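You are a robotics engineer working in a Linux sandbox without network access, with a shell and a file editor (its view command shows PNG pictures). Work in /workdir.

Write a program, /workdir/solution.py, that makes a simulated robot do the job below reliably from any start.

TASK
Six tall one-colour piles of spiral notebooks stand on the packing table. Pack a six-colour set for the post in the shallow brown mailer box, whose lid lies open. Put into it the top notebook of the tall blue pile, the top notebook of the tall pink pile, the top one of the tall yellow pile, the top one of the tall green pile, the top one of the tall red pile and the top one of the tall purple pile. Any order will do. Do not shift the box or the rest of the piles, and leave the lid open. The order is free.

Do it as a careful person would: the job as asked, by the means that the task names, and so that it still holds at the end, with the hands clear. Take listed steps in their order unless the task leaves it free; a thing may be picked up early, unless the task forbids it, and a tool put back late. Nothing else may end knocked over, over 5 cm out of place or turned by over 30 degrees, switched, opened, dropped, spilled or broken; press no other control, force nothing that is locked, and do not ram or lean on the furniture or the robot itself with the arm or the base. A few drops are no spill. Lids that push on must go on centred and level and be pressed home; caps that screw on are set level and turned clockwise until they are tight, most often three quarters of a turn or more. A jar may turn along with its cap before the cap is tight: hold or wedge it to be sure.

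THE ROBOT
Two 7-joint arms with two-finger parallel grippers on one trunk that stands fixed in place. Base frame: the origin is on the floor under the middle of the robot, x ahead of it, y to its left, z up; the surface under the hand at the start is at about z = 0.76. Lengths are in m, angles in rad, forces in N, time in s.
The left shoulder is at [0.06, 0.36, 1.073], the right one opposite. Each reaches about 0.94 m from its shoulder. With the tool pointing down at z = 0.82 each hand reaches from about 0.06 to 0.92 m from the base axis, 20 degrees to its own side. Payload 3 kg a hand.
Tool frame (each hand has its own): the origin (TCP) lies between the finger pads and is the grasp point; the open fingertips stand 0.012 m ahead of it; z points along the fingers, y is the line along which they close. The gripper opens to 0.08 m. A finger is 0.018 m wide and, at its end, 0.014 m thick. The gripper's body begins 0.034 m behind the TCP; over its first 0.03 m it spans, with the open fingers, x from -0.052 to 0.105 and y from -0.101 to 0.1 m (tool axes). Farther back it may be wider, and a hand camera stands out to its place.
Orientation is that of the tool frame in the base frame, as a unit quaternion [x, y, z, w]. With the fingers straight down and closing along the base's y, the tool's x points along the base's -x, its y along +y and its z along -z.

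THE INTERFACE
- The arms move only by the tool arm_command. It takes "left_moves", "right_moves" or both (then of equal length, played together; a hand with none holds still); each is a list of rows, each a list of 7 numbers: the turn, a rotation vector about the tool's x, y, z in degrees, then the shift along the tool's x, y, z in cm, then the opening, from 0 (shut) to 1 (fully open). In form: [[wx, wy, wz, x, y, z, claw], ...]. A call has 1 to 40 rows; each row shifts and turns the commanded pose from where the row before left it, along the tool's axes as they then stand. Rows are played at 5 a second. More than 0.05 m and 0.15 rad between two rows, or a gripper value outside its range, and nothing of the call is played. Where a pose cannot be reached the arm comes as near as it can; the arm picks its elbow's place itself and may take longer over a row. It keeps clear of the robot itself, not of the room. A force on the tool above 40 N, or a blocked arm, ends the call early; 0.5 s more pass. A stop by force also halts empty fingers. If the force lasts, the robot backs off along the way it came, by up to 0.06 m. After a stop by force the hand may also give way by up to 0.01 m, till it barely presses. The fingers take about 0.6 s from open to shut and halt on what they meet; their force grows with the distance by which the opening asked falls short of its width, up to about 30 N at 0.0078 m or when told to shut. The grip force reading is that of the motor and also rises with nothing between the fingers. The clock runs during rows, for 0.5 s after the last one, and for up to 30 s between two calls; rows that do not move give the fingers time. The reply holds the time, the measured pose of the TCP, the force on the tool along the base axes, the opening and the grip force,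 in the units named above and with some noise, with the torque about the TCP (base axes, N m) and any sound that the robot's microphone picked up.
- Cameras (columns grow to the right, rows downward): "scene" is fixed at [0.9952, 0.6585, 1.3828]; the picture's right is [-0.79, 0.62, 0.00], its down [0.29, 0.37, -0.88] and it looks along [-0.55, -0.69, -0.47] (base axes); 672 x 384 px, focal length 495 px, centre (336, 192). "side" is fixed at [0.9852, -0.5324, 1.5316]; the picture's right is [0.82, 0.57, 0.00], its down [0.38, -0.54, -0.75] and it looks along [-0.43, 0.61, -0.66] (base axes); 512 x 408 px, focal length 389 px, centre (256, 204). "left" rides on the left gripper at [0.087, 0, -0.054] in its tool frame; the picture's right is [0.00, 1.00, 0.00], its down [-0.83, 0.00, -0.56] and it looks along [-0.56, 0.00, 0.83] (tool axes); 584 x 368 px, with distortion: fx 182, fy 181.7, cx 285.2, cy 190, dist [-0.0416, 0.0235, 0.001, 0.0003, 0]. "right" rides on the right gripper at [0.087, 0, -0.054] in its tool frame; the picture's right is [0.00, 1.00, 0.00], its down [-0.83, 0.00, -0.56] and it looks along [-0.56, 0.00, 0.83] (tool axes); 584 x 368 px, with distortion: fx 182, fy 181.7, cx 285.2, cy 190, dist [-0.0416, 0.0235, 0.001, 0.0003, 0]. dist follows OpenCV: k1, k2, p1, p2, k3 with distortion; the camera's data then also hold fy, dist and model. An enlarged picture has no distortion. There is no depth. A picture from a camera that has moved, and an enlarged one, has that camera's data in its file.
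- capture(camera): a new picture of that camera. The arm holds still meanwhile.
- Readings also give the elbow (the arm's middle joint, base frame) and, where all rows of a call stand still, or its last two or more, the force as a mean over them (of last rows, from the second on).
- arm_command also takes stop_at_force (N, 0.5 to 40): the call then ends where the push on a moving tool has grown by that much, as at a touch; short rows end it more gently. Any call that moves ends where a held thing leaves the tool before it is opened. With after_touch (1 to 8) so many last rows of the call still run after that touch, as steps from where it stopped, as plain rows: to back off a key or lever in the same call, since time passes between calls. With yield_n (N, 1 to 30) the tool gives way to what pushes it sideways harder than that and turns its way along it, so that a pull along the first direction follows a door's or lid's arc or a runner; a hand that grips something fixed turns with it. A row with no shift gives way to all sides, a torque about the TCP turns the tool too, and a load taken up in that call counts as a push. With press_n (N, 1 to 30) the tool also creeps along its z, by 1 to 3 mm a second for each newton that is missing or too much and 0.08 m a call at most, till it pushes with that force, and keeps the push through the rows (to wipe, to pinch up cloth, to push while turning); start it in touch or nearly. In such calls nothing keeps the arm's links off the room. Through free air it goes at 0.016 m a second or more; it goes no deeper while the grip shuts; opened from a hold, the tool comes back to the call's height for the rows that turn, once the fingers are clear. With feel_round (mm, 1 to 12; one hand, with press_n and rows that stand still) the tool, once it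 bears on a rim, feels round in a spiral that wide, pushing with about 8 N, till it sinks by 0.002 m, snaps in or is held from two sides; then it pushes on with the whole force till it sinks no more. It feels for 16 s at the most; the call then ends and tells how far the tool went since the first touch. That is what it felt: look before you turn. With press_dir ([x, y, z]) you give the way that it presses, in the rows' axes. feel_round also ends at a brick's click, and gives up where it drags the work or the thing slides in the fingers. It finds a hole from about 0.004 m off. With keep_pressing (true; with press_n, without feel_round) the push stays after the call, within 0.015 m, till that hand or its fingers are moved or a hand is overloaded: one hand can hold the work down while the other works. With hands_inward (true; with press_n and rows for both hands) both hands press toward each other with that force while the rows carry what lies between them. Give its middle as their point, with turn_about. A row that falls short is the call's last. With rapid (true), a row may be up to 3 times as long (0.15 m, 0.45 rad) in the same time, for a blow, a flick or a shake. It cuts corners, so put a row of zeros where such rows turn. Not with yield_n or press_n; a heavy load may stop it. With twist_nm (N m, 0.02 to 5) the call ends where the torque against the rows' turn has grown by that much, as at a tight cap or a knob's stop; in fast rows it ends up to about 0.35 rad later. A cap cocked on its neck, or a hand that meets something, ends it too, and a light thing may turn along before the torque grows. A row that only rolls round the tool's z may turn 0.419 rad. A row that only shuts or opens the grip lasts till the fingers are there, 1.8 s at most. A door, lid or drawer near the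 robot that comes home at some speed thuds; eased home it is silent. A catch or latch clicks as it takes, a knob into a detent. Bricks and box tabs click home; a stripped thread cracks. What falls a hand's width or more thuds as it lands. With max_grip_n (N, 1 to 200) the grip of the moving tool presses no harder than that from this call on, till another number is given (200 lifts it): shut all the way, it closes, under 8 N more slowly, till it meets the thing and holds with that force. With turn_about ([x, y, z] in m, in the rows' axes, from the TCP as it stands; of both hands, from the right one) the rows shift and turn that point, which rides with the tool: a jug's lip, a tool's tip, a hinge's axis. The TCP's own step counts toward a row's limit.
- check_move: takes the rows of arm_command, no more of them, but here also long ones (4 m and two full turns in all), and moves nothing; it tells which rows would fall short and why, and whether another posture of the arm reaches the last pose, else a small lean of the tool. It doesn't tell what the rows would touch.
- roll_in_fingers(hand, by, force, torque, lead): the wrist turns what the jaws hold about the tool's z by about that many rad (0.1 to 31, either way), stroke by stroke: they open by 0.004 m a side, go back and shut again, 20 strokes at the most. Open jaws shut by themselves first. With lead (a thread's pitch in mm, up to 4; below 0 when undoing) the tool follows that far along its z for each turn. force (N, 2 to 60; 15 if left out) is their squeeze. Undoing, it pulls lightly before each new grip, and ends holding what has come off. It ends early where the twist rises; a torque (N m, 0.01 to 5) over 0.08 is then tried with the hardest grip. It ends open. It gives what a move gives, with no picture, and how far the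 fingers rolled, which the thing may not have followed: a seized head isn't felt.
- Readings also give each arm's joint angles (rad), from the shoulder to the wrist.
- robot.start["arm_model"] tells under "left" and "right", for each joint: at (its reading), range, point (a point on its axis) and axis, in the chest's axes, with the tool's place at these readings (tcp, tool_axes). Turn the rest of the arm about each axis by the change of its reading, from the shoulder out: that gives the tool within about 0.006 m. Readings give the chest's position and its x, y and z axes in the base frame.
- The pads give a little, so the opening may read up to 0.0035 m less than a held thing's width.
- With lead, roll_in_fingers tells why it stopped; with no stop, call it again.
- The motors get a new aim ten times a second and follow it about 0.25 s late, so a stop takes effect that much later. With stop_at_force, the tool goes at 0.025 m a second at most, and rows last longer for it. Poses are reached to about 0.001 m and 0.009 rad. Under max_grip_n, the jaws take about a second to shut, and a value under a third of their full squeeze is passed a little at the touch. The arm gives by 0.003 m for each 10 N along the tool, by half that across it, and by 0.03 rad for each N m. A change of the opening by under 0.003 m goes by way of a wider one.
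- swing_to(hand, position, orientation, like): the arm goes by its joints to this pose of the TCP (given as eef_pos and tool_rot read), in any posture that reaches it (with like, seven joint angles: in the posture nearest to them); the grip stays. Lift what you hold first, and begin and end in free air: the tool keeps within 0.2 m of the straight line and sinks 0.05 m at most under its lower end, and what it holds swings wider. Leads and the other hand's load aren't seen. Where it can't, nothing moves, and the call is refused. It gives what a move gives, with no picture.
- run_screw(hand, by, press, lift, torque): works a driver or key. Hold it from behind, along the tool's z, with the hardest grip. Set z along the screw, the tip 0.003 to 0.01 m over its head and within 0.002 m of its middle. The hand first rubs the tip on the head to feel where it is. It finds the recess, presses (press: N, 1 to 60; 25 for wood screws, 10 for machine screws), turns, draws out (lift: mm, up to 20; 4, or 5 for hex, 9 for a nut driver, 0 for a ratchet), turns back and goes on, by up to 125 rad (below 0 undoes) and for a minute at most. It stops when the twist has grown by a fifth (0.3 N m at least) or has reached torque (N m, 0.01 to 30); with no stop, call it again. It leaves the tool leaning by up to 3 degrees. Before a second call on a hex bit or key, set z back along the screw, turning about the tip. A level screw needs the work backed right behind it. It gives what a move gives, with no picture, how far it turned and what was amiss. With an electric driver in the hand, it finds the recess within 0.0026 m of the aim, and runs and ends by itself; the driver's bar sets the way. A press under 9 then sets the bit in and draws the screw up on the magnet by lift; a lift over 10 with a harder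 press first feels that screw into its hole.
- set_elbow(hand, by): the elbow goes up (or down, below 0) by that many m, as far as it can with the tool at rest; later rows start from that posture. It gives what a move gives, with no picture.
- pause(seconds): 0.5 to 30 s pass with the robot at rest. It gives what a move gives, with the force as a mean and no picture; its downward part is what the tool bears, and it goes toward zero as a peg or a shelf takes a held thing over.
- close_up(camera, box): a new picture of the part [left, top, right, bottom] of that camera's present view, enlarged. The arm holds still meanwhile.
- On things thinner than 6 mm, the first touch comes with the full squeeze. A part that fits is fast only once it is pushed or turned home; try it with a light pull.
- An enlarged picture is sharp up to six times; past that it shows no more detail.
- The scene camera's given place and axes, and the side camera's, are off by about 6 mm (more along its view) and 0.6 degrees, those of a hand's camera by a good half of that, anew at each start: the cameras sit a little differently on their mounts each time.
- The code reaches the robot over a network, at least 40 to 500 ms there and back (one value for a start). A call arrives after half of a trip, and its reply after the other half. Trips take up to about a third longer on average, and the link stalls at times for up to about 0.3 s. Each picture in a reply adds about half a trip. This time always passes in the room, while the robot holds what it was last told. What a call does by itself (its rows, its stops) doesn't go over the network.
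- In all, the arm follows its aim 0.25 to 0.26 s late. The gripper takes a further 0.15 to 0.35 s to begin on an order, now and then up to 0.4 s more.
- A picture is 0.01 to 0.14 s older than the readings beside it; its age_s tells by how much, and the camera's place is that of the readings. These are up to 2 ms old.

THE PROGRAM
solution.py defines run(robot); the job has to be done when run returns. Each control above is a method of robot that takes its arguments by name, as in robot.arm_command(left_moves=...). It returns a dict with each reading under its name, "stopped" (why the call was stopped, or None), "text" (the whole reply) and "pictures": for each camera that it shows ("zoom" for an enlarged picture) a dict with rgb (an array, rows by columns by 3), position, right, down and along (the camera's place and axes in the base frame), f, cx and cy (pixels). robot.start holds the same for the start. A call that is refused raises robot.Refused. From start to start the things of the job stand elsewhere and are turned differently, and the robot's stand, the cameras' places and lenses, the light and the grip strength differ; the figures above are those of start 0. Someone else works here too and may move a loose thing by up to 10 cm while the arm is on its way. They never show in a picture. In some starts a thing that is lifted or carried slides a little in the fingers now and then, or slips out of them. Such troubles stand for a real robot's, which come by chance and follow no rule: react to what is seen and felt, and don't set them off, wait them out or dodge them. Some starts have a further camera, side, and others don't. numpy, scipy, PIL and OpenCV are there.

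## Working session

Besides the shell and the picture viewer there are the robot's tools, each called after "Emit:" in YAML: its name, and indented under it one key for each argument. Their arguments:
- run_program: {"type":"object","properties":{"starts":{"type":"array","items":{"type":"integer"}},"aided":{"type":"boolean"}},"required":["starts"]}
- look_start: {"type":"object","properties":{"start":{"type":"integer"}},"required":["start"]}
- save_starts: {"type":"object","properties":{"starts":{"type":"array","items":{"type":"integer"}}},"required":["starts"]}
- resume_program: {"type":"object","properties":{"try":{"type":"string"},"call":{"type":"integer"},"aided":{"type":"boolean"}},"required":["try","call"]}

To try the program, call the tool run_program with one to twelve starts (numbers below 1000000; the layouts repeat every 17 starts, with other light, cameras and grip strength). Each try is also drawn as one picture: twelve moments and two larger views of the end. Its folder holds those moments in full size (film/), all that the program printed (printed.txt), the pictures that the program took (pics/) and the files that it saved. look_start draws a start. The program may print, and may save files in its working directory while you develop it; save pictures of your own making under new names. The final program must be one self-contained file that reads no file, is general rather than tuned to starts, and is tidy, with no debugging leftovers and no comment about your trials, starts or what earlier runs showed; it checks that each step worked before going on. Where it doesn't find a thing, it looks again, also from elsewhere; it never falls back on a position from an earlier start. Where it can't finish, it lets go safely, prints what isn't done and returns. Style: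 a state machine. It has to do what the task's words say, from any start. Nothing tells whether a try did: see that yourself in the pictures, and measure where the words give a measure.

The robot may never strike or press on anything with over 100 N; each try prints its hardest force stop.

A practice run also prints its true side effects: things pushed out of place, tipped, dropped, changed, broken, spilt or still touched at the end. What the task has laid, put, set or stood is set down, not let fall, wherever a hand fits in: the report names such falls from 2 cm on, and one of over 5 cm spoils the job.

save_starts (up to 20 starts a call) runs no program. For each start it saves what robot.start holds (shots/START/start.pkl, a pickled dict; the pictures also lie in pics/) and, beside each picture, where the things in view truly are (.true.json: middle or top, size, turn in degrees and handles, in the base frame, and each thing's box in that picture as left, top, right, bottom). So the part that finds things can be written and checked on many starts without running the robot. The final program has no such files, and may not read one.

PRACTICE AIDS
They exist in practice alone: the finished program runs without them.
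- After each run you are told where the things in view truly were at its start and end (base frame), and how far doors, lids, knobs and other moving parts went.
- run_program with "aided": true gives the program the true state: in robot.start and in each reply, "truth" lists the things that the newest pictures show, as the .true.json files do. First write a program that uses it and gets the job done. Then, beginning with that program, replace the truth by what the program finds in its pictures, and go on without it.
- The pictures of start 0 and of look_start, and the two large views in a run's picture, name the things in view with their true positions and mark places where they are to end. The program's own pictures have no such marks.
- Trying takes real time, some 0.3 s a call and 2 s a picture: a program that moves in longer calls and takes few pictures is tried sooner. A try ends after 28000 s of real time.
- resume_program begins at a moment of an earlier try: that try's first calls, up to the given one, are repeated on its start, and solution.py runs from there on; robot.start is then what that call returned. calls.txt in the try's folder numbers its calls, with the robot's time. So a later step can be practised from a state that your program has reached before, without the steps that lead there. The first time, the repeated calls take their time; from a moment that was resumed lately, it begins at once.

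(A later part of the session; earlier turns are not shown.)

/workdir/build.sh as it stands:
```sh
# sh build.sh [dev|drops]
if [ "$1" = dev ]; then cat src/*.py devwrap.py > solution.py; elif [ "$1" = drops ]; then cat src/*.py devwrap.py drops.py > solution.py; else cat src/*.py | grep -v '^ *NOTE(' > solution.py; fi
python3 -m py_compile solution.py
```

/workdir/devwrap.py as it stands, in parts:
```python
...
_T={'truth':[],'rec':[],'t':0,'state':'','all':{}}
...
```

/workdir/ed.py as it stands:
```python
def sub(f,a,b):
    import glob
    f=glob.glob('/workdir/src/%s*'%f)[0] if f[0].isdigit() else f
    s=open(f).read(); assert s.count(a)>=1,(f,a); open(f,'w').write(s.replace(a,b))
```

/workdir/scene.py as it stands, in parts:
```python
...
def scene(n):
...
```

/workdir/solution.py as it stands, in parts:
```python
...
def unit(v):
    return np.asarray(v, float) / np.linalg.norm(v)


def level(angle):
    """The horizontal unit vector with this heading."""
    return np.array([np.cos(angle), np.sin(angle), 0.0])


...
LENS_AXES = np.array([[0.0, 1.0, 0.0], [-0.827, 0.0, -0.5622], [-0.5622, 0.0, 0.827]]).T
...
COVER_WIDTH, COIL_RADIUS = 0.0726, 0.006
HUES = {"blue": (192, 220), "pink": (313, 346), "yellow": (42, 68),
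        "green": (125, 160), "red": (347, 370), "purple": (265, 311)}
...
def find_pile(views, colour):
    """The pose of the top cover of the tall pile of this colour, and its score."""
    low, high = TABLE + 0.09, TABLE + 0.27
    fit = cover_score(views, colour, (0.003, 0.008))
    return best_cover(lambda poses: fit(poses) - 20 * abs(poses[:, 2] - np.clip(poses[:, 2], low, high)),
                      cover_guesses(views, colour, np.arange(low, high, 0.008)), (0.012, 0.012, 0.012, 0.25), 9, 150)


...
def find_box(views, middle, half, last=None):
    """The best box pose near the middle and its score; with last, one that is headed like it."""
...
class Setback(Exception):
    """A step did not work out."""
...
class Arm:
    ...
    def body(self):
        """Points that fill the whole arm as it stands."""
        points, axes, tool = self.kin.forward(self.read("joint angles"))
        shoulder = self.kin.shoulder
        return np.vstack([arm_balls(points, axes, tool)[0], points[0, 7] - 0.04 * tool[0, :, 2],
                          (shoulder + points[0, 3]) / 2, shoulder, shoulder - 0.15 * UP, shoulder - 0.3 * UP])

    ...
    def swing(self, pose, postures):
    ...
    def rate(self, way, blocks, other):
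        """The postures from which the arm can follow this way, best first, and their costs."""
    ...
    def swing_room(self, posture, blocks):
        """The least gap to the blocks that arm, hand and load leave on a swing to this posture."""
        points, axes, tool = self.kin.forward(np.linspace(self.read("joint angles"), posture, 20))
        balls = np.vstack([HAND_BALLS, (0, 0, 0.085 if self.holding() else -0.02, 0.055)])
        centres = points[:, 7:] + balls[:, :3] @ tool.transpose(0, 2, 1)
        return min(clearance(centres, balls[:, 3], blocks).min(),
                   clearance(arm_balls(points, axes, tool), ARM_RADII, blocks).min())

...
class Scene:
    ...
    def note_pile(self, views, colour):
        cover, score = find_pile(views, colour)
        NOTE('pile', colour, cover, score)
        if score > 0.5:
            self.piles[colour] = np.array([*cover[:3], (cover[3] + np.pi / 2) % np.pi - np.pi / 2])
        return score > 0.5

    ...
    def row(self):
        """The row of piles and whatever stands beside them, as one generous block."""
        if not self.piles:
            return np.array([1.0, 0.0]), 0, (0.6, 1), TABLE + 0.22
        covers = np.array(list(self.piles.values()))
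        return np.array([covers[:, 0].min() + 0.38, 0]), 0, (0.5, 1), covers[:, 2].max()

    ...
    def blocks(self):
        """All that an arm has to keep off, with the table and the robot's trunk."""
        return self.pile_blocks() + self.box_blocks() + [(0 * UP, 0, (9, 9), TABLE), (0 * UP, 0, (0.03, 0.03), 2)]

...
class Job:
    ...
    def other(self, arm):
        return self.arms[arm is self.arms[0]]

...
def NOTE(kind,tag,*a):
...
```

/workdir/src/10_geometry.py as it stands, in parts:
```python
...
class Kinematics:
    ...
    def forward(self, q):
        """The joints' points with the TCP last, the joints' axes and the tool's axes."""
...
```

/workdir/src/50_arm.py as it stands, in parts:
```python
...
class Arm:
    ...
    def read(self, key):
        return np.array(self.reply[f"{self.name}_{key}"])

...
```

```bash
cd /workdir && cat src/70_job.py
```

```text
SURVEY_VIEWS = [((0.36, 0.2, 1.33), (0.52, 0.14, 0.76), 0.0), ((0.55, 0.3, 1.26), (0.68, 0.05, 0.8), -1.2),
                ((0.62, -0.02, 1.24), (0.72, 0.15, 0.8), 1.0)]
FURTHER_VIEWS = [((0.6, 0.3, 1.25), (0.75, 0.3, 0.8), 0.0), ((0.45, 0.0, 1.3), (0.4, 0.1, 0.8), 1.5),
                 ((0.5, 0.1, 1.2), (0.85, 0.1, 0.85), 0.0)]
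REST_VIEW = ((0.25, 0.75, 1.35), (0.45, 0.6, 0.76), -0.3)
PATIENCE = 9


class Job:
    """The state machine: each state is a method that returns the next one."""

    def __init__(self, robot):
        self.robot, self.scene = robot, Scene()
        self.arms = [Arm(robot, name) for name in HANDS]
        self.colour = self.grasp = self.lay = self.drag = self.stray = None
        self.views, self.todo, self.packed, self.places = [], [], [], {}
        self.setbacks = 0

    def run(self):
        state = self.survey
        while state and self.setbacks < PATIENCE + 6:
            try:
                state = state()
            except (Setback, self.robot.Refused) as setback:
                print(f"{state.__name__}: {setback}")
                self.setbacks += 1
                state = self.regroup
        missing = [colour for colour in HUES if colour not in self.packed]
        print("Not in the box: " + ", ".join(missing) if missing else "All six notebooks are in the box.")

    # Getting about

    def other(self, arm):
        return self.arms[arm is self.arms[0]]

    def cost(self, arm, way):
        return min(arm.rate(way, self.scene.blocks(), self.other(arm).body())[1], default=np.inf)

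    def go(self, arm, way):
        """Swings the arm to the start of the way, in a posture that suits all of it."""
        blocks = self.scene.blocks()
        postures = arm.rate(way, blocks, self.other(arm).body())[0][:20]
        blocks.append(self.scene.row())
        postures = sorted(postures, key=lambda q: -min(round(arm.swing_room(q, blocks), 2), 0.02))
        NOTE('swing', arm, postures, blocks)
        arm.swing(way[0], postures)

    def park(self, arm):
        if not arm.parked:
            self.go(arm, [arm.mirrored(*REST_VIEW)])
            arm.parked = True

    def use(self, arm):
        self.park(self.other(arm))
        self.arm = arm

    def tour(self, poses, middle=None, half=0.0):
        """Views from those of the poses that the arm can take."""
        views = []
        for pose in poses:
            if self.cost(self.arm, [pose]) < np.inf:
                self.go(self.arm, [pose])
                views.append(self.arm.look(middle, half))
        if len(views) < 2:
            raise Setback("the camera cannot be brought there")
        return views

    def circle(self, middle, radius, half=0.0):
        """Views of a spot from three sides, other ones after each setback."""
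        top = np.array([*middle[:2], self.scene.row()[3] + 0.1 + radius])
        choices = [[self.arm.drawn_in(look_pose(top + radius * level(angle), middle, heading)) for heading in QUARTERS]
                   for angle in self.setbacks + np.radians([0, 120, 240])]
        return self.tour([min(poses, key=lambda pose: self.cost(self.arm, [pose])) for poses in choices], middle, half)

    # Choosing a way

    def lay_at(self, arm, grasp, place):
        """The easiest way for this arm to lay a notebook at this place in the box, with its cost."""
        found = []
        for lean in np.arange(0, np.pi / 2 - grasp.hold.pitch, np.radians(10)):
            lay = Lay(arm, self.scene, grasp, place, np.pi / 2 - lean)
            cost = self.cost(arm, lay.way) + self.scene.tightness(lay.way)
            found.append((cost + 12 * lean, lay))
            if cost < 5:
                break
        return min(found, key=lambda f: f[0])

    def best_lay(self, arm, grasp):
        """The same for the best place; each arm prefers its own."""
        found = []
        for place in self.scene.free_places():
            cost, lay = self.lay_at(arm, grasp, place)
            foreign = 0 if place == self.places[arm] else 6 if place in self.places.values() else 12
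            found.append((cost + foreign + self.scene.fullness(place), lay))
        return min(found, key=lambda f: f[0])

    def adopt(self, grasps):
        """Settles on the grasp that gets the notebook into the box best, if need be with the other arm."""
        for arm in (self.arm, self.other(self.arm)):
            self.use(arm)
            lays = [self.best_lay(arm, grasp) for grasp in grasps]
            costs = [self.cost(arm, grasp.way) + cost for grasp, (cost, _) in zip(grasps, lays)]
            NOTE('adopt', arm.name, costs)
            if min(costs) < np.inf:
                self.lay = lays[np.argmin(costs)][1]
                return grasps[np.argmin(costs)]
        raise Setback("neither arm can bring the notebook to the box")

    # States that prepare the job

    def survey(self):
        scene = self.scene
        for spots in (SURVEY_VIEWS, FURTHER_VIEWS):
            for arm in self.arms:
                self.use(arm)
                self.views += self.tour([arm.mirrored(*spot) for spot in spots])
            for colour in HUES:
                scene.note_pile(self.views, colour)
            if scene.note_box(self.views, (0.5, 0), 0.5) and len(scene.piles) == len(HUES):
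                break
        return self.calibrate if scene.piles and scene.box is not None else self.finish

    def calibrate(self):
        for arm in self.arms[::-1]:
            self.use(arm)
            row = sorted(self.scene.piles.values(), key=lambda cover: -arm.outward * cover[1])
            for piles in (row[:4], row[:2], row):
                middle = np.mean(piles, 0)[:3]
                mount = find_mount(self.tour(arm.calibration_poses(middle), middle, 0.15), middle)
                NOTE('mount', arm.name, mount, middle)
                if mount is not None:
                    arm.mount = mount
                    break
        return self.allot

    def allot(self):
        """Gives each arm the piles on its side and an end of the box."""
        self.park(self.arm)
        piles = self.scene.piles
        row = sorted(piles, key=lambda colour: -piles[colour][1])
        hooks = [Hook(piles[row[0]], side) for side in (1, -1)]
        left, right = ({place: min([99] + [self.lay_at(arm, hook, place)[0] for hook in hooks])
                        for place in self.scene.free_places()} for arm in self.arms)
        pairs = [(a, b) for a in left for b in right if a[0] != b[0]]
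        self.places = dict(zip(self.arms, min(pairs, key=lambda pair: np.hypot(left[pair[0]], right[pair[1]]))))
        NOTE('allot', '', list(left.values()), list(right.values()), list(self.places.values()))
        half = len(row) // 2
        shares = [[(arm, colour) for colour in share] for arm, share in zip(self.arms, (row[:half], row[half:][::-1]))]
        self.todo = sum(shares[::1 if self.scene.box[1] < 0 else -1], [])
        return self.choose

    # States that pack one notebook

    def choose(self):
        if not self.todo:
            return self.finish
        self.use(self.todo[0][0])
        self.colour, self.grasp, self.stray, self.setbacks = self.todo.pop(0)[1], None, None, 0
        self.scene.begun.add(self.colour)
        return self.inspect

    def inspect(self):
        known = self.scene.piles[self.colour]
        hook = self.adopt([Hook(known, side) for side in (1, -1)])
        self.go(self.arm, hook.way)
        views = []
        for pose in hook.looks:
            self.arm.follow([pose, pose])
            views.append(self.arm.look(known[:3], 0.08))
        cover, score = fit_cover(views, self.colour, known)
        NOTE('cover', self.colour, cover, score)
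        if score < 0.6:
            raise Setback("the notebook is not where it was")
        self.scene.piles[self.colour], self.grasp = cover[:4], Hook(cover, hook.side)
        return self.hook

    def hook(self):
        if self.arm.feel(self.grasp.reach, 5):
            raise Setback("the finger met something on its way under the notebook")
        return self.pinch

    def pinch(self):
        arm, self.stray = self.arm, None
        arm.follow(self.grasp.tilt, 0.004, 0.04)
        arm.grip(0.016, 6)
        arm.grip(0)
        NOTE('hand', 'shut', arm)
        if not arm.holding():
            return self.unhook
        arm.follow(self.grasp.lift, 0.02)
        return self.carry

    def carry(self):
        arm, scene, lay = self.arm, self.scene, self.lay
        arm.check_hold()
        NOTE('lay', arm.name, lay.place, np.degrees(lay.steepest), self.grasp.side)
        self.go(arm, lay.way)
        arm.check_hold()
        box, score = find_box([arm.look()], scene.box[:2], 0.12, scene.box)
        NOTE('box', 'hover', box, score)
        if score < 0.4 or np.linalg.norm((box - scene.box) * (1, 1, 0.1)) > 0.012:
            return self.refind_box
        scene.box = box
        self.lay = Lay(arm, scene, self.grasp, lay.place, lay.steepest)
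        return self.stand

    def stand(self):
        arm, lay = self.arm, self.lay
        arm.follow([lay.over], 0.015)
        if arm.feel([lay.down], 2):
            if arm.aim[0][2] < lay.over[0][2] - 0.045:
                self.scene.layers[lay.place[0]] += 1
            raise Setback("the notebook met something on its way into the box")
        if self.grasp.hold.dangle:
            arm.feel([lay.brush], 1.5, 0.0015)
            arm.feel([shifted(arm.aim, by) for by in lay.fold], 4)
        arm.feel([lay.touch], 2, 0.0015)
        NOTE('hand', 'touch', arm, lay)
        arm.check_hold()
        if not self.setbacks and not self.scene.box_stands(arm.look()):
            raise Setback("the box is not where it was")
        return self.let_down

    def let_down(self):
        arm, lay = self.arm, self.lay
        arm.grip(0.018)
        arm.feel(lay.lower[:1], 10, 0.004)
        arm.grip(self.grasp.hold.opening, 5)
        if arm.feel(lay.lower[1:], 5):
            arm.follow([shifted(arm.aim, 0.005 * UP)])
        NOTE('hand', 'low', arm, lay)
        arm.feel([shifted(arm.aim, lay.out)], 6, 0.002)
        if arm.feel(lay.away[:1], 10):
            raise Setback("the hand met something on its way out of the box")
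        arm.follow(lay.away[1:], 0.015, 0.06, width=OPEN)
        return self.verify

    def verify(self):
        view = self.arm.look()
        values, seen = view.sample(tint(view, self.colour), placed(cover_outline(-0.02), self.lay.cover[None]))
        NOTE('verify', self.colour, seen.mean(), values[seen].mean())
        self.arm.follow([self.lay.hover], 0.02)
        if (values * seen).sum() <= 0.5 * seen.sum():
            raise Setback("the notebook does not lie in its place")
        self.scene.note_laid(self.lay.place)
        return self.tick_off

    def tick_off(self):
        self.packed.append(self.colour)
        return self.choose

    # States that deal with setbacks

    def regroup(self):
        """Gets the hand clear and decides how to go on."""
        arm = self.arm
        arm.withdraw(self.scene.row()[3] + (0.17 if arm.holding() else 0.08))
        if self.setbacks > PATIENCE:
            return self.put_back if arm.holding() else self.choose
        if self.colour is None:
            return self.survey
        if self.colour in self.packed:
            return self.choose
        if arm.holding():
            self.lay = self.best_lay(arm, self.grasp)[1]
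            return self.carry
        return self.refind_pile if self.grasp is None else self.seek

    def refind_box(self):
        middle = self.scene.box[:2]
        found = self.scene.note_box(self.circle(np.array([*middle, RIM]), 0.16), middle, 0.25)
        raise Setback("the box was not where it had been" if found else "the box was not found")

    def refind_pile(self):
        if not self.scene.note_pile(self.circle(self.scene.piles[self.colour][:3], 0.16), self.colour):
            raise Setback("the pile was not found")
        return self.inspect

    def seek(self):
        """Looks round for a notebook that got away; if it shows nowhere, it may be back on its pile."""
        scene, top = self.scene, self.scene.piles[self.colour]
        middle = np.array([*self.arm.lost_at[:2], TABLE]) if self.stray is None else self.stray[:3]
        views = self.circle(middle, 0.14 + 0.04 * (self.setbacks % 3))
        scene.note_box(views, scene.box[:2], 0.15)
        now, before = ([view.without(under(top)) for view in some] for some in (views, self.views))
        cover, score = find_stray(now, before, self.colour, middle)
        NOTE('stray', self.colour, cover, score)
        if score < 0.45 and scene.box_shows(views, self.colour):
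            return self.tick_off
        self.stray = top if score < 0.45 else cover
        return self.examine

    def examine(self):
        scene, guess, self.stray = self.scene, self.stray, None
        if guess[1] * self.arm.outward < -0.08:
            self.use(self.other(self.arm))
        views = self.circle(guess[:3], 0.09, 0.1)
        cover, score = fit_cover(views, self.colour, guess)
        NOTE('stray', 'close', cover, score)
        if score < 0.5 or scene.is_pile(cover, self.colour):
            raise Setback("the notebook was not found")
        self.stray = max(cover, end_for_end(cover), key=lambda c: coil_stripes(views, c))
        return self.rescue

    def rescue(self):
        """Takes the stray notebook where it lies, or first slides it to where that can be done."""
        scene, cover = self.scene, self.stray
        fallen_in = scene.depth_in_box(cover[:3]) > 0 and cover[2] < RIM
        if not fallen_in and np.linalg.norm(cover[4:]) < TILTED:
            grasps = [grasp for grasp in stray_grasps(cover) if scene.hand_room(grasp.reach + grasp.tilt, OPEN) > 0.004]
            NOTE('rescue', 'grasps', len(grasps))
            if grasps:
                self.grasp = self.adopt(grasps)
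                self.go(self.arm, self.grasp.way)
                return self.scoop if on_table(cover) else self.hook
        if not fallen_in or placed(cover_outline(0), cover[None])[..., 2].max() > RIM + 0.003:
            self.drag = next((drag for drag in scene.drags(cover) if self.cost(self.arm, drag.way) < 12), None)
            NOTE('rescue', 'drag', self.drag and self.drag.shift)
            if self.drag:
                return self.slide
        if not fallen_in:
            raise Setback("no hand fits in where the notebook lies")
        scene.note_fallen_in(cover)
        return self.tick_off

    def slide(self):
        arm, drag = self.arm, self.drag
        self.go(arm, drag.way)
        arm.grip(0)
        if arm.feel(drag.reach[:1], 3) or not arm.feel(drag.reach[1:], 1.5, 0.0015):
            raise Setback("the fingertips did not land on the notebook")
        arm.follow([shifted(arm.aim, drag.shift)], 0.005, press_n=4)
        arm.follow(drag.way[-1:])
        arm.grip(OPEN)
        self.stray = self.stray[:3] + drag.shift
        self.setbacks += 1
        return self.regroup

    def scoop(self):
        arm, scoop = self.arm, self.grasp
        if arm.feel(scoop.reach[:1], 3) or not arm.feel(scoop.reach[1:], 3, 0.001):
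            raise Setback("the fingertip did not land on the coil")
        arm.follow([shifted(arm.aim, by) for by in scoop.roll], 0.0015)
        for width in np.linspace(OPEN, CRADLE, 7)[1:]:
            if not arm.move([shifted(arm.aim, scoop.narrow / 6)], width, stop_at_force=12):
                raise Setback("the notebook's edge did not rise")
        arm.grip(LOOSE_CRADLE)
        return self.pinch

    def put_back(self):
        """Sets the notebook down where it was taken from."""
        arm, grasp = self.arm, self.grasp
        way = (grasp.tilt[-1:] + grasp.lift)[::-1]
        self.go(arm, way + grasp.back)
        arm.feel(way, 3)
        return self.unhook

    def unhook(self):
        self.arm.grip(OPEN, 8)
        self.arm.feel(self.grasp.back, 5)
        raise Setback("the notebook was left where it lay")

    def finish(self):
        for arm in (self.arm, self.other(self.arm)):
            self.park(arm)


def run(robot):
    Job(robot).run()
```

```bash
cd /workdir && python3 summ.py && cat devwrap.py && cat drops.py && ls runs | tail -20 && cat summ.py
```

```text
24 pile 0.62 box 0.52 hov 0.61 tch 0.39 cov 0.80 ver 0.91 err [1.4 2.6 1. ] b 1..8 low 3 foot 2 room 0.030 ref 0
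25 pile 0.68 box 0.49 hov 0.55 tch 0.33 cov 0.77 ver 0.95 err [0.8 3.6 1.6] b 5..8 low 4 foot 2 room nan ref 0
26 pile 0.62 box 0.48 hov 0.58 tch 0.44 cov 0.78 ver 0.89 err [1.1 2.3 1.9] b 3..8 low 4 foot 2 room 0.015 ref 0
27 pile 0.59 box 0.50 hov 0.60 tch 0.41 cov 0.78 ver 0.89 err [1.2 2.  2.1] b 5..8 low 3 foot 2 room 0.065 ref 1
28 pile 0.70 box 0.49 hov 0.61 tch 0.43 cov 0.79 ver 0.92 err [0.9 3.7 1.9] b 4..6 low 3 foot 2 room 0.057 ref 0
29 pile 0.51 box 0.56 hov 0.62 tch 0.37 cov 0.80 ver 0.70 err [1.1 2.9 1.5] b 5..8 low 5 foot 2 room nan ref 1
30 pile 0.68 box 0.55 hov 0.59 tch 0.41 cov 0.78 ver 0.93 err [1.4 3.  1. ] b 5..9 low 4 foot 2 room 0.060 ref 2
31 pile 0.66 box 0.49 hov 0.61 tch 0.40 cov 0.76 ver 0.93 err [1.4 3.5 1.9] b 2..8 low 4 foot 2 room 0.024 ref 0
32 pile 0.72 box 0.54 hov 0.57 tch 0.44 cov 0.78 ver 0.92 err [0.9 1.8 1.1] b 5..7 low 3 foot 2 room 0.014 ref 0
33 pile 0.64 box 0.51 hov 0.59 tch 0.41 cov 0.80 ver 0.94 err [0.8 1.7 1.5] b 4..8 low 3 foot 2 room nan ref 1
34 pile 0.65 box 0.49 hov 0.63 tch 0.46 cov 0.79 ver 0.93 err [0.8 2.3 0.9] b 4..7 low 6 foot 2 room 0.060 ref 0
35 pile 0.71 box 0.53 hov 0.62 tch 0.38 cov 0.79 ver 0.93 err [1.  1.6 1.5] b 5..7 low 4 foot 2 room 0.048 ref 11


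import pickle as _pk, warnings as _w, traceback as _tb
_w.showwarning=lambda m,*a,**k: print('WARN',m,[(f.name,f.lineno) for f in _tb.extract_stack()[-7:-2]])
np.set_printoptions(precision=1,suppress=True,linewidth=200)
_T={'truth':[],'rec':[],'t':0,'state':'','all':{}}
def _near(name,p,tr=None):
    return min([t for t in (tr or _T['truth']) if t['name']==name],key=lambda t:np.linalg.norm(np.array(t['centre'])-p),default=None)
def NOTE(kind,tag,*a):
    s=''
    if kind=='swing':
        if not len(a[0]): return
        r=tag.swing_room(a[0][0],a[1][:-1]); d=abs(a[0][0]-tag.read('joint angles')).max()
        if r<0.03 or (tag.holding() and d>2): print('#%4.0f swing %s room %.3f turn %.1f %s'%(_T['t'],tag.name,r,d,'held'*bool(tag.holding())))
        return
    try:
        if kind in('pile','cover'):
            t=_near('spiral notebook',a[0][:3],list(_T['all'].values()) if kind=='pile' else None)
            s='%s err %s ang %s score %.2f'%(np.round(1000*a[0][:3]),t and 1000*(a[0][:3]-t['centre']-[0,0.0047,0.004]),np.degrees(a[0][3:]),a[1])
        elif kind=='box':
            t=_T.get('box'); s='%s err %s score %.2f'%(a[0]*[1000,1000,57.3],t and np.array([*1000*(a[0][:2]-t['centre'][:2]),(np.degrees(a[0][2])-t['yaw']+180)%360-180]),a[1])
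        elif kind=='stray':
            t=_near('spiral notebook',a[0][:3]); s='%s ang %s score %.2f true %s'%(np.round(1000*a[0][:3]),np.degrees(a[0][3:]),a[1],t and (t['centre'],t['yaw'],t['tilt']))
        elif kind=='mount': s=str(a[0] is not None and 1000*a[0]); _T['rec'].append(('middle',tag,a[1],None))
        elif kind=='hand':
            arm=a[0]; p,R=arm.pose(); w=arm.read('grip_width'); h=level(a[1].cover[3]) if len(a)>1 else unit(R[:,2]*[1,1,0])
            n=R[:,1]*np.sign(R[:,1]@(h+UP)); ridge=p-n*(w/2-0.0005)+R[:,2]*PAD_HEEL
            t=_near('spiral notebook',ridge+h*0.03); b=_T.get('box'); s='w %.1f'%(1000*w)
            if t:
                al=np.radians(t['tilt']); ax=h*np.cos(al)-UP*np.sin(al); nn=h*np.sin(al)+UP*np.cos(al); c=np.array(t['centre'])
                s+=' tilt %2d b %5.1f foot %5.1f box %s'%(t['tilt'],1000*(0.0625+(ridge-c)@ax),87+1000*(b['centre']-(c+ax*0.0625-nn*0.004))@h,b['centre'][:2])
        else: s=' '.join(str(np.round(x,3).tolist()) if not isinstance(x,str) and x is not None else str(x) for x in a)
    except Exception as e: s=repr(e)
    print('#%4.0f'%_T['t'],kind,tag,s)
class _Spy:
    def __init__(s,r): s._r=r; s.Refused=r.Refused; s.start={k:v for k,v in r.start.items() if k!='truth'}; s._see(r.start)
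    def _see(s,rep):
        _T['t']=rep.get('time_s',_T['t']); _T['truth']=rep.get('truth',[]); _T['box']=_near('mailer box',0) or _T.get('box')
        for t in _T['truth']: _T['all'][(t['name'],tuple(t['centre']))]=t
    def __getattr__(s,n):
        def f(**k):
            try: rep=getattr(s._r,n)(**k)
            except s.Refused as e: print('# refused',n,str(e)[:150]); raise
            s._see(rep)
            for c,p in rep.get('pictures',{}).items():
                import sys as _s
                fr=_s._getframe()
                while fr.f_back and fr.f_back.f_code.co_name!='run': fr=fr.f_back
                _T['rec'].append((fr.f_code.co_name,k.get('camera'),dict(p),_T['truth']))
            return {k:v for k,v in rep.items() if k!='truth'}
        return f
_run=run
def run(robot):
    try: _run(_Spy(robot))
    finally: _pk.dump(_T['rec'],open('rec.pkl','wb')); print(' '*3000)

_D={'done':set(),'rng':None}
def _plan(job):
    if _D['rng'] is None: _D['rng']=np.random.default_rng(int(job.robot.start['pictures']['scene']['rgb'].sum())%100000)
    if job.colour not in _D: _D[job.colour]=(_D['rng'].choice(['lift','swing','down'],p=[0,1,0]),_D['rng'].uniform(0.35,1))
    return _D[job.colour] if job.colour not in _D['done'] else (None,0)
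def _drop(job):
    _D['done'].add(job.colour); a=job.arm; a.grip(0.06); a.grip(0); print('#### drop',job.colour,*_D[job.colour],a.aim[0].round(2).tolist()); raise Setback('practice drop')
_go=Job.go; _follow=Arm.follow; _init=Job.__init__
def _i(s,r): _init(s,r); _D['job']=s
def _g(s,arm,way):
    if arm.holding() and _plan(s)[0]=='swing':
        B=s.scene.blocks(); q=sorted(arm.rate(way,B,s.other(arm).body())[0][:20],key=lambda q:-min(round(arm.swing_room(q,B+[s.scene.row()]),2),0.02))[0]; q0=arm.read('joint angles'); q=q0+(q-q0)*_plan(s)[1]*0.8
        p,_,t=arm.kin.forward(q); arm.swing((p[0,7],Rotation.from_matrix(t[0]).as_matrix()),[q]); _drop(s)
    _go(s,arm,way)
def _f(arm,way,*a,**k):
    s=_D['job']
    if arm.holding():
        ph,u=_plan(s)
        if (ph=='lift' and way is s.grasp.lift) or (ph=='down' and s.lay and way[0] is s.lay.over):
            P=along([arm.aim]+way,0.02,0.1); arm.move(P[:int(len(P)*u)+1]); _drop(s)
    _follow(arm,way,*a,**k)
Job.go=_g; Arm.follow=_f; Job.__init__=_i
025_start3
026_start11
027_start11
028_start11
029_start1
029_start10
029_start15
030_start10
031_start24
031_start25
031_start26
031_start27
031_start28
031_start29
031_start30
031_start31
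031_start32
031_start33
031_start34
031_start35
import sys,glob,re,numpy as np
last=sorted(glob.glob('runs/*'))[-1].split('/')[1][:3] if len(sys.argv)<2 else sys.argv[1]
for d in sorted(glob.glob('runs/%s_*'%last),key=lambda d:int(d.split('start')[1])):
    t=open(d+'/printed.txt').read()
    def f(p): return np.array([float(x) for x in re.findall(p,t)] or [np.nan])
    E=[np.abs(np.array(m.split(),float)) for m in re.findall(r' cover .*? err \[(.*?)\]',t)]
    print(d.split('start')[1],'pile %.2f box %.2f hov %.2f tch %.2f cov %.2f ver %.2f'%tuple(f(p).min() for p in (r' pile .*score (\S+)',r'box survey.*score (\S+)',r'box hover.*score (\S+)',r'box touch.*score (\S+)',r' cover .*score (\S+)',r' verify \S+ \S+ (\S+)')),
      'err',np.max(E,0).round(1) if E else '','b %.0f..%.0f low %.0f foot %.0f'%(f(r'hand (?:shut|touch).* b +(\S+)').min(),f(r'hand shut.* b +(\S+)').max(),f(r'hand low.* b +(\S+)').min(),f(r'hand low.* foot +(\S+)').min()),'room %.3f ref %d'%(f(r'swing \S+ room (\S+)').min(),t.count('refused')))
    for l in t.split('\n'):
        if l.strip() and not l.startswith(('#','All six')): print('    ',l[:170])
```

```bash
cd /workdir && grep -E 'pile|survey|verify' runs/031_start29/printed.txt | cut -c1-160; grep -n -B2 -A1 refused runs/031_start35/printed.txt | cut -c1-230; ls runs/031_start29 runs/031_start29/pics | head -30; cat mont.py; cat dev.py
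```

```text
#  41 pile blue [ 814. -171.  918.] err [-0.7 -0.4  8.2] ang [0.8] score 0.66
#  41 pile pink [819. -69. 918.] err [-0.8 -1.5  8. ] ang [1.1] score 0.64
#  41 pile yellow [819.  46. 895.] err [ 4.5 -0.5 -5.4] ang [-0.2] score 0.69
#  41 pile green [816. 169. 916.] err [ 2.1  2.2 -4.3] ang [1.2] score 0.68
#  41 pile red [816. 276. 927.] err [-3.1 -0.3 -0.6] ang [0.6] score 0.61
#  41 pile purple [850. 405. 948.] err [ 0.3 -1.5  3.8] ang [0.3] score 0.51
#  41 box survey [491.1 -24.3 326.8] err [-3.9 -0.3 -0.2] score 0.56
# 194 verify purple 1.0 0.8140000104904175
# 264 verify red 1.0 0.9890000224113464
# 334 verify green 1.0 0.7009999752044678
# 410 verify blue 1.0 0.9909999966621399
# 480 verify pink 1.0 0.8999999761581421
# 548 verify yellow 1.0 0.9570000171661377
43-# 310 hand shut w 8.3 tilt 29 b   6.1 foot -340.3 box [0.542, 0.193]
44-# 312 lay left [1, 1] 90.0 1
45:# refused swing_to it found no way there; nothing moved
46:# refused swing_to it found no way there; nothing moved
47:# refused swing_to it found no way there; nothing moved
48:# refused swing_to it found no way there; nothing moved
49:# refused swing_to it found no way there; nothing moved
50:# refused swing_to it found no way there; nothing moved
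51:# refused swing_to it found no way there; nothing moved
52-# 317 box hover [542.7 193.8  56.6] err [ 0.7  0.8 -0.4] score 0.62
--
59-# 369 hand shut w 8.2 tilt 30 b   5.3 foot -309.2 box [0.542, 0.194]
60-# 372 lay left [1, 1] 90.0 1
61:# refused swing_to it found no way there; nothing moved
62:# refused swing_to it found no way there; nothing moved
63:# refused swing_to it found no way there; nothing moved
64:# refused swing_to it found no way there; nothing moved
65-# 377 box hover [542.5 194.6  56.8] err [ 0.5  0.6 -0.2] score 0.62
runs/031_start29:
calls.txt
film
film.png
pics
printed.txt
rec.pkl
solution.py

runs/031_start29/pics:
000_left.json
000_left.png
000_right.json
000_right.png
000_scene.json
000_scene.png
000_side.json
000_side.png
005_left.json
005_left.png
009_left.json
009_left.png
013_left.json
013_left.png
018_right.json
018_right.png
023_right.json
023_right.png
027_right.json
027_right.png
import cv2,numpy as np,sys,os
def mont(files,cols,out,scale=1.0,labels=None):
    ims=[]
    for i,f in enumerate(files):
        im=cv2.imread(f) if isinstance(f,str) else f
        if im is None: continue
        im=cv2.resize(im,None,fx=scale,fy=scale,interpolation=cv2.INTER_CUBIC if scale>1 else cv2.INTER_AREA)
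        cv2.putText(im,str(labels[i] if labels else i),(4,18),0,0.6,(0,255,255),2)
        ims.append(im)
    h=max(i.shape[0] for i in ims);w=max(i.shape[1] for i in ims)
    rows=-(-len(ims)//cols)
    o=np.zeros((rows*h,cols*w,3),np.uint8)
    for k,im in enumerate(ims):
        o[k//cols*h:k//cols*h+im.shape[0],k%cols*w:k%cols*w+im.shape[1]]=im
    cv2.imwrite(out,o)
if __name__=='__main__':
    mont(sys.argv[4:],int(sys.argv[2]),sys.argv[1],float(sys.argv[3]),[os.path.basename(f)[:-4] for f in sys.argv[4:]])
import pickle,glob,sys,time,re
for f in sorted(glob.glob('/workdir/src/[1-6]*.py')): exec(compile(open(f).read(),f,'exec'))
from mont import mont
np.set_printoptions(precision=1,suppress=True,linewidth=200)
def raw(d): return pickle.load(open(d+'/rec.pkl','rb'))
def bgr(v): return v.rgb[...,::-1].copy()
def calviews(rec,h): return [View(r[2],np.zeros(6)) for r in rec if r[0]=='calibrate' and r[1]==h],([r[2] for r in rec if r[0]=='middle' and r[1]==h]+[None])[0]
```

```bash
cd /workdir && sed -n 125,150p runs/031_start35/calls.txt | cut -c1-330; cat scene.py; cat t10.py
```

```text
125 235.6 s close_up
126 238.9 s arm_command
127 241.9 s arm_command
128 245.0 s arm_command
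129 246.2 s arm_command
130 248.7 s arm_command
131 253.2 s swing_to
132 254.3 s pause
133 254.3 s capture
134 257.1 s arm_command
135 259.9 s arm_command
136 263.5 s arm_command
137 264.6 s pause
138 264.6 s capture
139 266.0 s arm_command
140 267.6 s arm_command
141 270.3 s arm_command
142 274.9 s arm_command
143 277.2 s arm_command
144 280.2 s arm_command
145 282.5 s arm_command
146 283.6 s pause
147 283.6 s capture
148 285.4 s arm_command
149 290.8 s swing_to
150 295.0 s swing_to
import glob,pickle,json,sys,time
def NOTE(*a): pass
for f in sorted(glob.glob('/workdir/src/*.py')): exec(compile(open(f).read(),f,'exec'))
np.set_printoptions(precision=2,suppress=True,linewidth=200)
P0=np.array([(0.715,-0.275,0.91),(0.72,-0.172,0.91),(0.715,-0.058,0.9),(0.714,0.062,0.92),(0.719,0.172,0.928),(0.75,0.302,0.944)])
def things(n):
    T={}
    for f in glob.glob(f'/workdir/shots/{n}/**/*.true.json',recursive=True):
        j=json.load(open(f)); j=j if isinstance(j,list) else j.get('things',j)
        for t in j: T[t['name'],tuple(t['centre'])]=t
    return list(T.values())
def scene(n):
    class Rb: start=pickle.load(open(f'/workdir/shots/{n}/start.pkl','rb'))
    job=Job(Rb); T=things(n)
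    b=[t for t in T if t['name']=='mailer box'][0]; job.scene.box=np.array([*b['centre'][:2],np.radians(b['yaw'])])
    p=max([t for t in T if t['name']=='spiral notebook'],key=lambda t:t['centre'][2]); off=np.array([*(p['centre']-P0[5])[:2],0])+[0,0.0047,0]
    job.scene.piles={c:np.array([*(x+off),0]) for c,x in zip(HUES,P0)}
    for arm in job.arms:
        m=np.array([1,arm.outward,1]); pose=look_pose((0.25,0.75,1.35)*m,(0.45,0.6,TABLE)*m,-0.3*arm.outward)
        arm.reply=dict(arm.reply); arm.reply[arm.name+'_joint angles']=arm.rate([pose],job.scene.blocks(),job.other(arm).body())[0][0]; arm.parked=True
    return job
exec(open('scene.py').read())
def NOTE(k,t,*a):
    if k=='allot': print(' L',np.round(a[0],1),'R',np.round(a[1],1),a[2],end=' ')
for n in map(int,sys.argv[1:]):
    t=time.time(); job=scene(n); print(n,job.scene.box*[1,1,57.3],job.scene.piles['green'][:2],end=''); job.allot(); print('%.0fs'%(time.time()-t))
    s=''
    for arm,c in job.todo:
        job.arm=arm; job.scene.begun.add(c)
        g=job.adopt([Hook(job.scene.piles[c],sd) for sd in (1,-1)]); cost,lay=job.best_lay(job.arm,g); job.scene.note_laid(lay.place)
        s+=' |%s%+d %.0f %+d%+d %d %.0f'%(job.arm.name[0],g.side,job.cost(job.arm,g.way),*lay.place,np.degrees(lay.choice[2])+.5,job.cost(job.arm,lay.way))
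    print('   ',s,'%.0fs'%(time.time()-t),flush=True)
```

```bash
cd /workdir && cat ed.py && python3 - <<'E'
import re
s=open('devwrap.py').read()
s=s.replace("""            except s.Refused as e: print('# refused',n,str(e)[:150]); raise
""","""            except s.Refused as e: print('# refused',n,str(e)[:50],_sw(n,k)); _T['ref']=1; raise
            if _T.pop('ref',0): print('# taken',_sw(n,k))
""")
s=s.replace("class _Spy:","""def _sw(n,k):
    if n!='swing_to': return ''
    import sys as _s
    arm=_s._getframe(2).f_locals['self']; q0=arm.read('joint angles'); p=arm.kin.forward(np.linspace(q0,k['like'],30))[0][:,7]
    return 'dev %.3f sink %.3f q0 %s q %s'%(np.linalg.norm(p-np.linspace(p[0],p[-1],30),axis=1).max(),min(p[0,2],p[-1,2])-p[:,2].min(),q0,np.array(k['like']))
class _Spy:""")
open('devwrap.py','w').write(s)
E
sh build.sh dev
```

```text
def sub(f,a,b):
    import glob
    f=glob.glob('/workdir/src/%s*'%f)[0] if f[0].isdigit() else f
    s=open(f).read(); assert s.count(a)>=1,(f,a); open(f,'w').write(s.replace(a,b))
```

Emit:
run_program:
  starts: [35]
  aided: true

```text
start 35: the program ran to its end; ended at 465 s after 251 calls; force stops 0; side effects: none; picture: runs/032_start35/film.png
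truly, at the start (base frame, m): spiral notebook middle [0.9, 0.252, 0.94], turned 90.0 degrees; mailer box middle [0.543, 0.193, 0.792], turned 57.0 degrees; spiral notebook middle [0.869, 0.122, 0.924], turned 90.0 degrees; spiral notebook middle [0.864, 0.012, 0.916], turned 90.0 degrees; spiral notebook middle [0.865, -0.325, 0.906], turned 90.0 degrees; spiral notebook middle [0.87, -0.222, 0.906], turned 90.0 degrees; spiral notebook middle [0.865, -0.108, 0.896], turned 90.0 degrees; near ear of the mailer box flap middle [0.407, -0.214, 0.877], turned to 0.0 degrees (shut 95.0, open 0.0); mailer box flap middle [0.319, -0.15, 0.876], turned to 0.0 degrees (shut 100.0, open 0.0); mailer box lid middle [0.403, -0.02, 0.849], turned to 170.0 degrees (shut 0.0, open 170.0); far ear of the mailer box flap middle [0.225, -0.095, 0.877], turned to 0.0 degrees (shut 95.0, open 0.0)
truly, at the end (base frame, m): spiral notebook middle [0.557, 0.26, 0.769], turned -123.0 degrees; mailer box middle [0.542, 0.193, 0.792], turned 57.0 degrees; spiral notebook middle [0.553, 0.253, 0.779], turned -123.0 degrees; spiral notebook middle [0.556, 0.256, 0.79], turned -125.0 degrees; spiral notebook middle [0.497, 0.167, 0.769], turned -123.0 degrees; spiral notebook middle [0.492, 0.16, 0.779], turned -123.0 degrees; spiral notebook middle [0.496, 0.165, 0.789], turned -123.0 degrees
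truly, parts that move: near ear of the mailer box flap turns from 95 (shut) to 0 (open) degrees: 0 at the start, -0.6 to 0 on the way, -0.6 at the end; mailer box flap turns from 100 (shut) to 0 (open) degrees: 0 at the start, -0.6 to 0 on the way, -0.6 at the end; mailer box lid turns from 0 (shut) to 170 (open) degrees: 170 at the start, 170 to 170 on the way, 170 at the end; far ear of the mailer box flap turns from 95 (shut) to 0 (open) degrees: 0 at the start, -0.6 to 0 on the way, -0.6 at the end; notebook cover turns from 0 (shut) to 185 (open) degrees: -0 at the start, -0 to -0 on the way, -0 at the end; notebook cover turns from 0 (shut) to 185 (open) degrees: -0 at the start, -0 to -0 on the way, -0 at the end; notebook cover turns from 0 (shut) to 185 (open) degrees: -0 at the start, -0 to -0 on the way, -0 at the end; notebook cover turns from 0 (shut) to 185 (open) degrees: -0 at the start, -0 to -0 on the way, -0 at the end
```

```bash
cd /workdir && grep -E 'refused|taken|lay|swing' runs/032_start35/printed.txt | cut -c1-230
```

```text
# 127 lay right [-1, 1] 90.0 -1
# 127 swing right room 0.062 turn 2.3 held
# 186 lay right [-1, 1] 90.0 -1
# 186 swing right room 0.070 turn 2.5 held
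# 246 lay right [-1, 1] 90.0 -1
# 246 swing right room 0.049 turn 2.7 held
# 306 lay left [1, 1] 90.0 1
# refused swing_to it found no way there; nothing moved dev 0.168 sink 0.000 q0 [-1.   0.7  1.4  1.8 -1.3  0.7 -0.7] q [-1.7 -0.7  1.8  1.5  0.4  1.9  1. ]
# refused swing_to it found no way there; nothing moved dev 0.166 sink 0.000 q0 [-1.   0.7  1.4  1.8 -1.3  0.7 -0.7] q [-1.7 -0.7  1.8  1.5  0.4  1.9  1. ]
# refused swing_to it found no way there; nothing moved dev 0.165 sink 0.000 q0 [-1.   0.7  1.4  1.8 -1.3  0.7 -0.7] q [-1.7 -0.6  1.9  1.5  0.3  1.9  1.1]
# refused swing_to it found no way there; nothing moved dev 0.175 sink 0.000 q0 [-1.   0.7  1.4  1.8 -1.3  0.7 -0.7] q [-1.7 -0.8  1.7  1.5  0.5  2.   0.9]
# refused swing_to it found no way there; nothing moved dev 0.164 sink 0.000 q0 [-1.   0.7  1.4  1.8 -1.3  0.7 -0.7] q [-1.8 -0.6  2.   1.6  0.3  1.9  1.1]
# refused swing_to it found no way there; nothing moved dev 0.164 sink 0.000 q0 [-1.   0.7  1.4  1.8 -1.3  0.7 -0.7] q [-1.8 -0.5  2.   1.6  0.3  1.9  1.1]
# refused swing_to it found no way there; nothing moved dev 0.164 sink 0.000 q0 [-1.   0.7  1.4  1.8 -1.3  0.7 -0.7] q [-1.8 -0.5  2.   1.6  0.2  1.9  1.1]
# taken dev 0.072 sink 0.044 q0 [-1.   0.7  1.4  1.8 -1.3  0.7 -0.7] q [-0.2  0.4  0.8  1.6 -0.3  1.9  1.6]
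# 366 lay left [1, 1] 90.0 1
# refused swing_to it found no way there; nothing moved dev 0.183 sink 0.000 q0 [-0.6  0.5  1.1  1.8 -1.2  0.6 -0.5] q [-1.7 -0.7  1.8  1.6  0.4  1.9  1. ]
# refused swing_to it found no way there; nothing moved dev 0.181 sink 0.000 q0 [-0.6  0.5  1.1  1.8 -1.2  0.6 -0.5] q [-1.7 -0.6  1.9  1.6  0.3  1.9  1.1]
# refused swing_to it found no way there; nothing moved dev 0.188 sink 0.000 q0 [-0.6  0.5  1.1  1.8 -1.2  0.6 -0.5] q [-1.7 -0.7  1.8  1.5  0.4  1.9  1. ]
# refused swing_to it found no way there; nothing moved dev 0.175 sink 0.000 q0 [-0.6  0.5  1.1  1.8 -1.2  0.6 -0.5] q [-1.8 -0.6  2.   1.6  0.3  1.9  1.1]
# taken dev 0.064 sink 0.030 q0 [-0.6  0.5  1.1  1.8 -1.2  0.6 -0.5] q [-0.1  0.3  0.7  1.6 -0.2  1.9  1.6]
# 426 lay left [1, 1] 90.0 1
```

```bash
cd /workdir && cp -r src src_v2 && python3 - <<'E'
from ed import sub
sub('10','''    return np.asarray(v, float) / np.linalg.norm(v)''','''    return np.asarray(v, float) / max(np.linalg.norm(v), 1e-12)''')
sub('50','for posture in postures[:10]:','for posture in postures:')
sub('50','''    def swing(self, pose, postures):
''','''    def swing(self, pose, postures):
        """Goes to the pose in the first of these postures that the robot finds a way to."""
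''')
sub('50','''    along = unit(np.subtract(target, eye))
    right = unit(np.cross(level(heading), along))
    axes = np.column_stack([right, np.cross(along, right), along]) @ LENS_AXES.T''','''    gaze = unit(np.subtract(target, eye))
    right = unit(np.cross(level(heading), gaze))
    axes = np.column_stack([right, np.cross(gaze, right), gaze]) @ LENS_AXES.T''')
sub('70','''        postures = arm.rate(way, blocks, self.other(arm).body())[0][:20]
        blocks.append(self.scene.row())
        postures = sorted(postures, key=lambda q: -min(round(arm.swing_room(q, blocks), 2), 0.02))
''','''        postures = arm.rate(way, blocks, self.other(arm).body())[0][:40]
        blocks.append(self.scene.row())
        rooms = [min(round(arm.swing_room(q, blocks), 2), 0.02) for q in postures]
        order = sorted(range(len(rooms)), key=lambda k: (k // 20, -rooms[k]))
        postures = [postures[k] for k in order if rooms[k] > max(rooms) - 0.025]
''')
sub('65','''    def note_pile(self, views, colour):
        cover, score = find_pile(views, colour)
        NOTE('pile', colour, cover, score)
        if score > 0.5:
            self.piles[colour] = np.array([*cover[:3], (cover[3] + np.pi / 2) % np.pi - np.pi / 2])
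        return score > 0.5

    def note_box(self, views, middle, half):
        box, score = find_box(views, middle, half)
        NOTE('box', 'survey', box, score)
        if score > 0.44:
            self.box = box
        return score > 0.44
''','''    def note_pile(self, views, colour, least=CLEAR):
        """Notes where the views show this pile, and tells whether they show it clearly."""
        cover, score = find_pile(views, colour)
        NOTE('pile', colour, cover, score)
        if score > least:
            self.piles[colour] = np.array([*cover[:3], (cover[3] + np.pi / 2) % np.pi - np.pi / 2])
        return score > CLEAR

    def note_box(self, views, middle, half, least=CLEAR):
        """The same for the box, which is sought within half of the middle."""
        box, score = find_box(views, middle, half)
        NOTE('box', 'survey', box, score)
        if score > least:
            self.box = box
        return score > CLEAR
''')
sub('65','''

def under(cover):''','''

CLEAR, FAINT = 0.44, 0.33


def under(cover):''')
sub('70','''            for colour in HUES:
                scene.note_pile(self.views, colour)
            if scene.note_box(self.views, (0.5, 0), 0.5) and len(scene.piles) == len(HUES):
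                break
''','''            clear = [scene.note_pile(self.views, colour, FAINT) for colour in HUES]
            if scene.note_box(self.views, (0.5, 0), 0.5, FAINT) and all(clear):
                break
''')
E
cat > src/00_doc.py <<'E'
"""Packs the top notebook of each of six one-colour piles into an open mailer box.

The hand cameras find the piles and the box. A notebook is wider than the jaws open, so one finger
hooks under its overhanging end and raises it, and the jaws pinch it there. It is stood on its far
end in the box and let down flat on the lower finger.

The states, each a method of Job:

    once            survey > calibrate > allot
    per notebook    choose > inspect > hook > pinch > carry > stand > let_down > verify > tick_off
    at the end      finish

A state whose check fails raises Setback. That leads to regroup, which gets the hand clear and goes on:

    a thing moved           refind_pile, refind_box
    a notebook got away     seek > examine > rescue > slide, scoop or hook
    no way to go on         put_back > unhook
"""

E
sh build.sh && python3 -m pyflakes solution.py; awk 'length>120{print FILENAME": "FNR": "length}' solution.py; wc -l solution.py
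```

```text
solution.py: 351: 126
1297 solution.py
python3.13: No module named pyflakes
```

```bash
cd /workdir && python3 - <<'E'
from ed import sub
sub('30','''    strip = np.stack(np.meshgrid(np.arange(-0.05, 0.05, 0.0005), -COVER_WIDTH / 2 + np.arange(-0.008, 0.003, 0.001), 0.0), -1)
''','''    rows = np.arange(-0.008, 0.003, 0.001) - COVER_WIDTH / 2
    strip = np.stack(np.meshgrid(np.arange(-0.05, 0.05, 0.0005), rows, 0.0), -1)
''')
E
cat > unused.py <<'E'
import ast,re,collections
s=open('solution.py').read(); t=ast.parse(s)
load=collections.Counter(); store=set()
for n in ast.walk(t):
    if isinstance(n,ast.Name): (load.update([n.id]) if isinstance(n.ctx,ast.Load) else store.add(n.id))
    elif isinstance(n,ast.Attribute): (load.update([n.attr]) if isinstance(n.ctx,ast.Load) else store.add(n.attr))
    elif isinstance(n,(ast.FunctionDef,ast.ClassDef)): store.add(n.name)
    elif isinstance(n,ast.arg): store.add(n.arg)
    elif isinstance(n,ast.alias): store.add(n.asname or n.name)
print('unused',[x for x in store if not load[x]])
for f in ast.walk(t):
    if isinstance(f,ast.FunctionDef):
        L={n.id for n in ast.walk(f) if isinstance(n,ast.Name) and isinstance(n.ctx,ast.Load)}
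        S={n.id for n in ast.walk(f) if isinstance(n,ast.Name) and isinstance(n.ctx,ast.Store)}|{a.arg for a in f.args.args}
        if S-L-{'_','self'}: print(f.name,S-L)
print([i+1 for i,l in enumerate(s.split('\n')) if len(l)>120])
E
sh build.sh && python3 unused.py; grep -c NOTE solution.py; head -32 solution.py
```

```text
unused ['__init__', '_']
[]
0
"""Packs the top notebook of each of six one-colour piles into an open mailer box.

The hand cameras find the piles and the box. A notebook is wider than the jaws open, so one finger
hooks under its overhanging end and raises it, and the jaws pinch it there. It is stood on its far
end in the box and let down flat on the lower finger.

The states, each a method of Job:

    once            survey > calibrate > allot
    per notebook    choose > inspect > hook > pinch > carry > stand > let_down > verify > tick_off
    at the end      finish

A state whose check fails raises Setback. That leads to regroup, which gets the hand clear and goes on:

    a thing moved           refind_pile, refind_box
    a notebook got away     seek > examine > rescue > slide, scoop or hook
    no way to go on         put_back > unhook
"""

import copy
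import itertools
from typing import NamedTuple

import cv2
import numpy as np
from scipy.optimize import least_squares
from scipy.spatial.transform import Rotation

TABLE = 0.76
UP = np.array([0.0, 0.0, 1.0])
HANDS = ("left", "right")
QUARTERS, EIGHTHS = np.radians(np.arange(0, 360, 90)), np.radians(np.arange(0, 360, 45))
```

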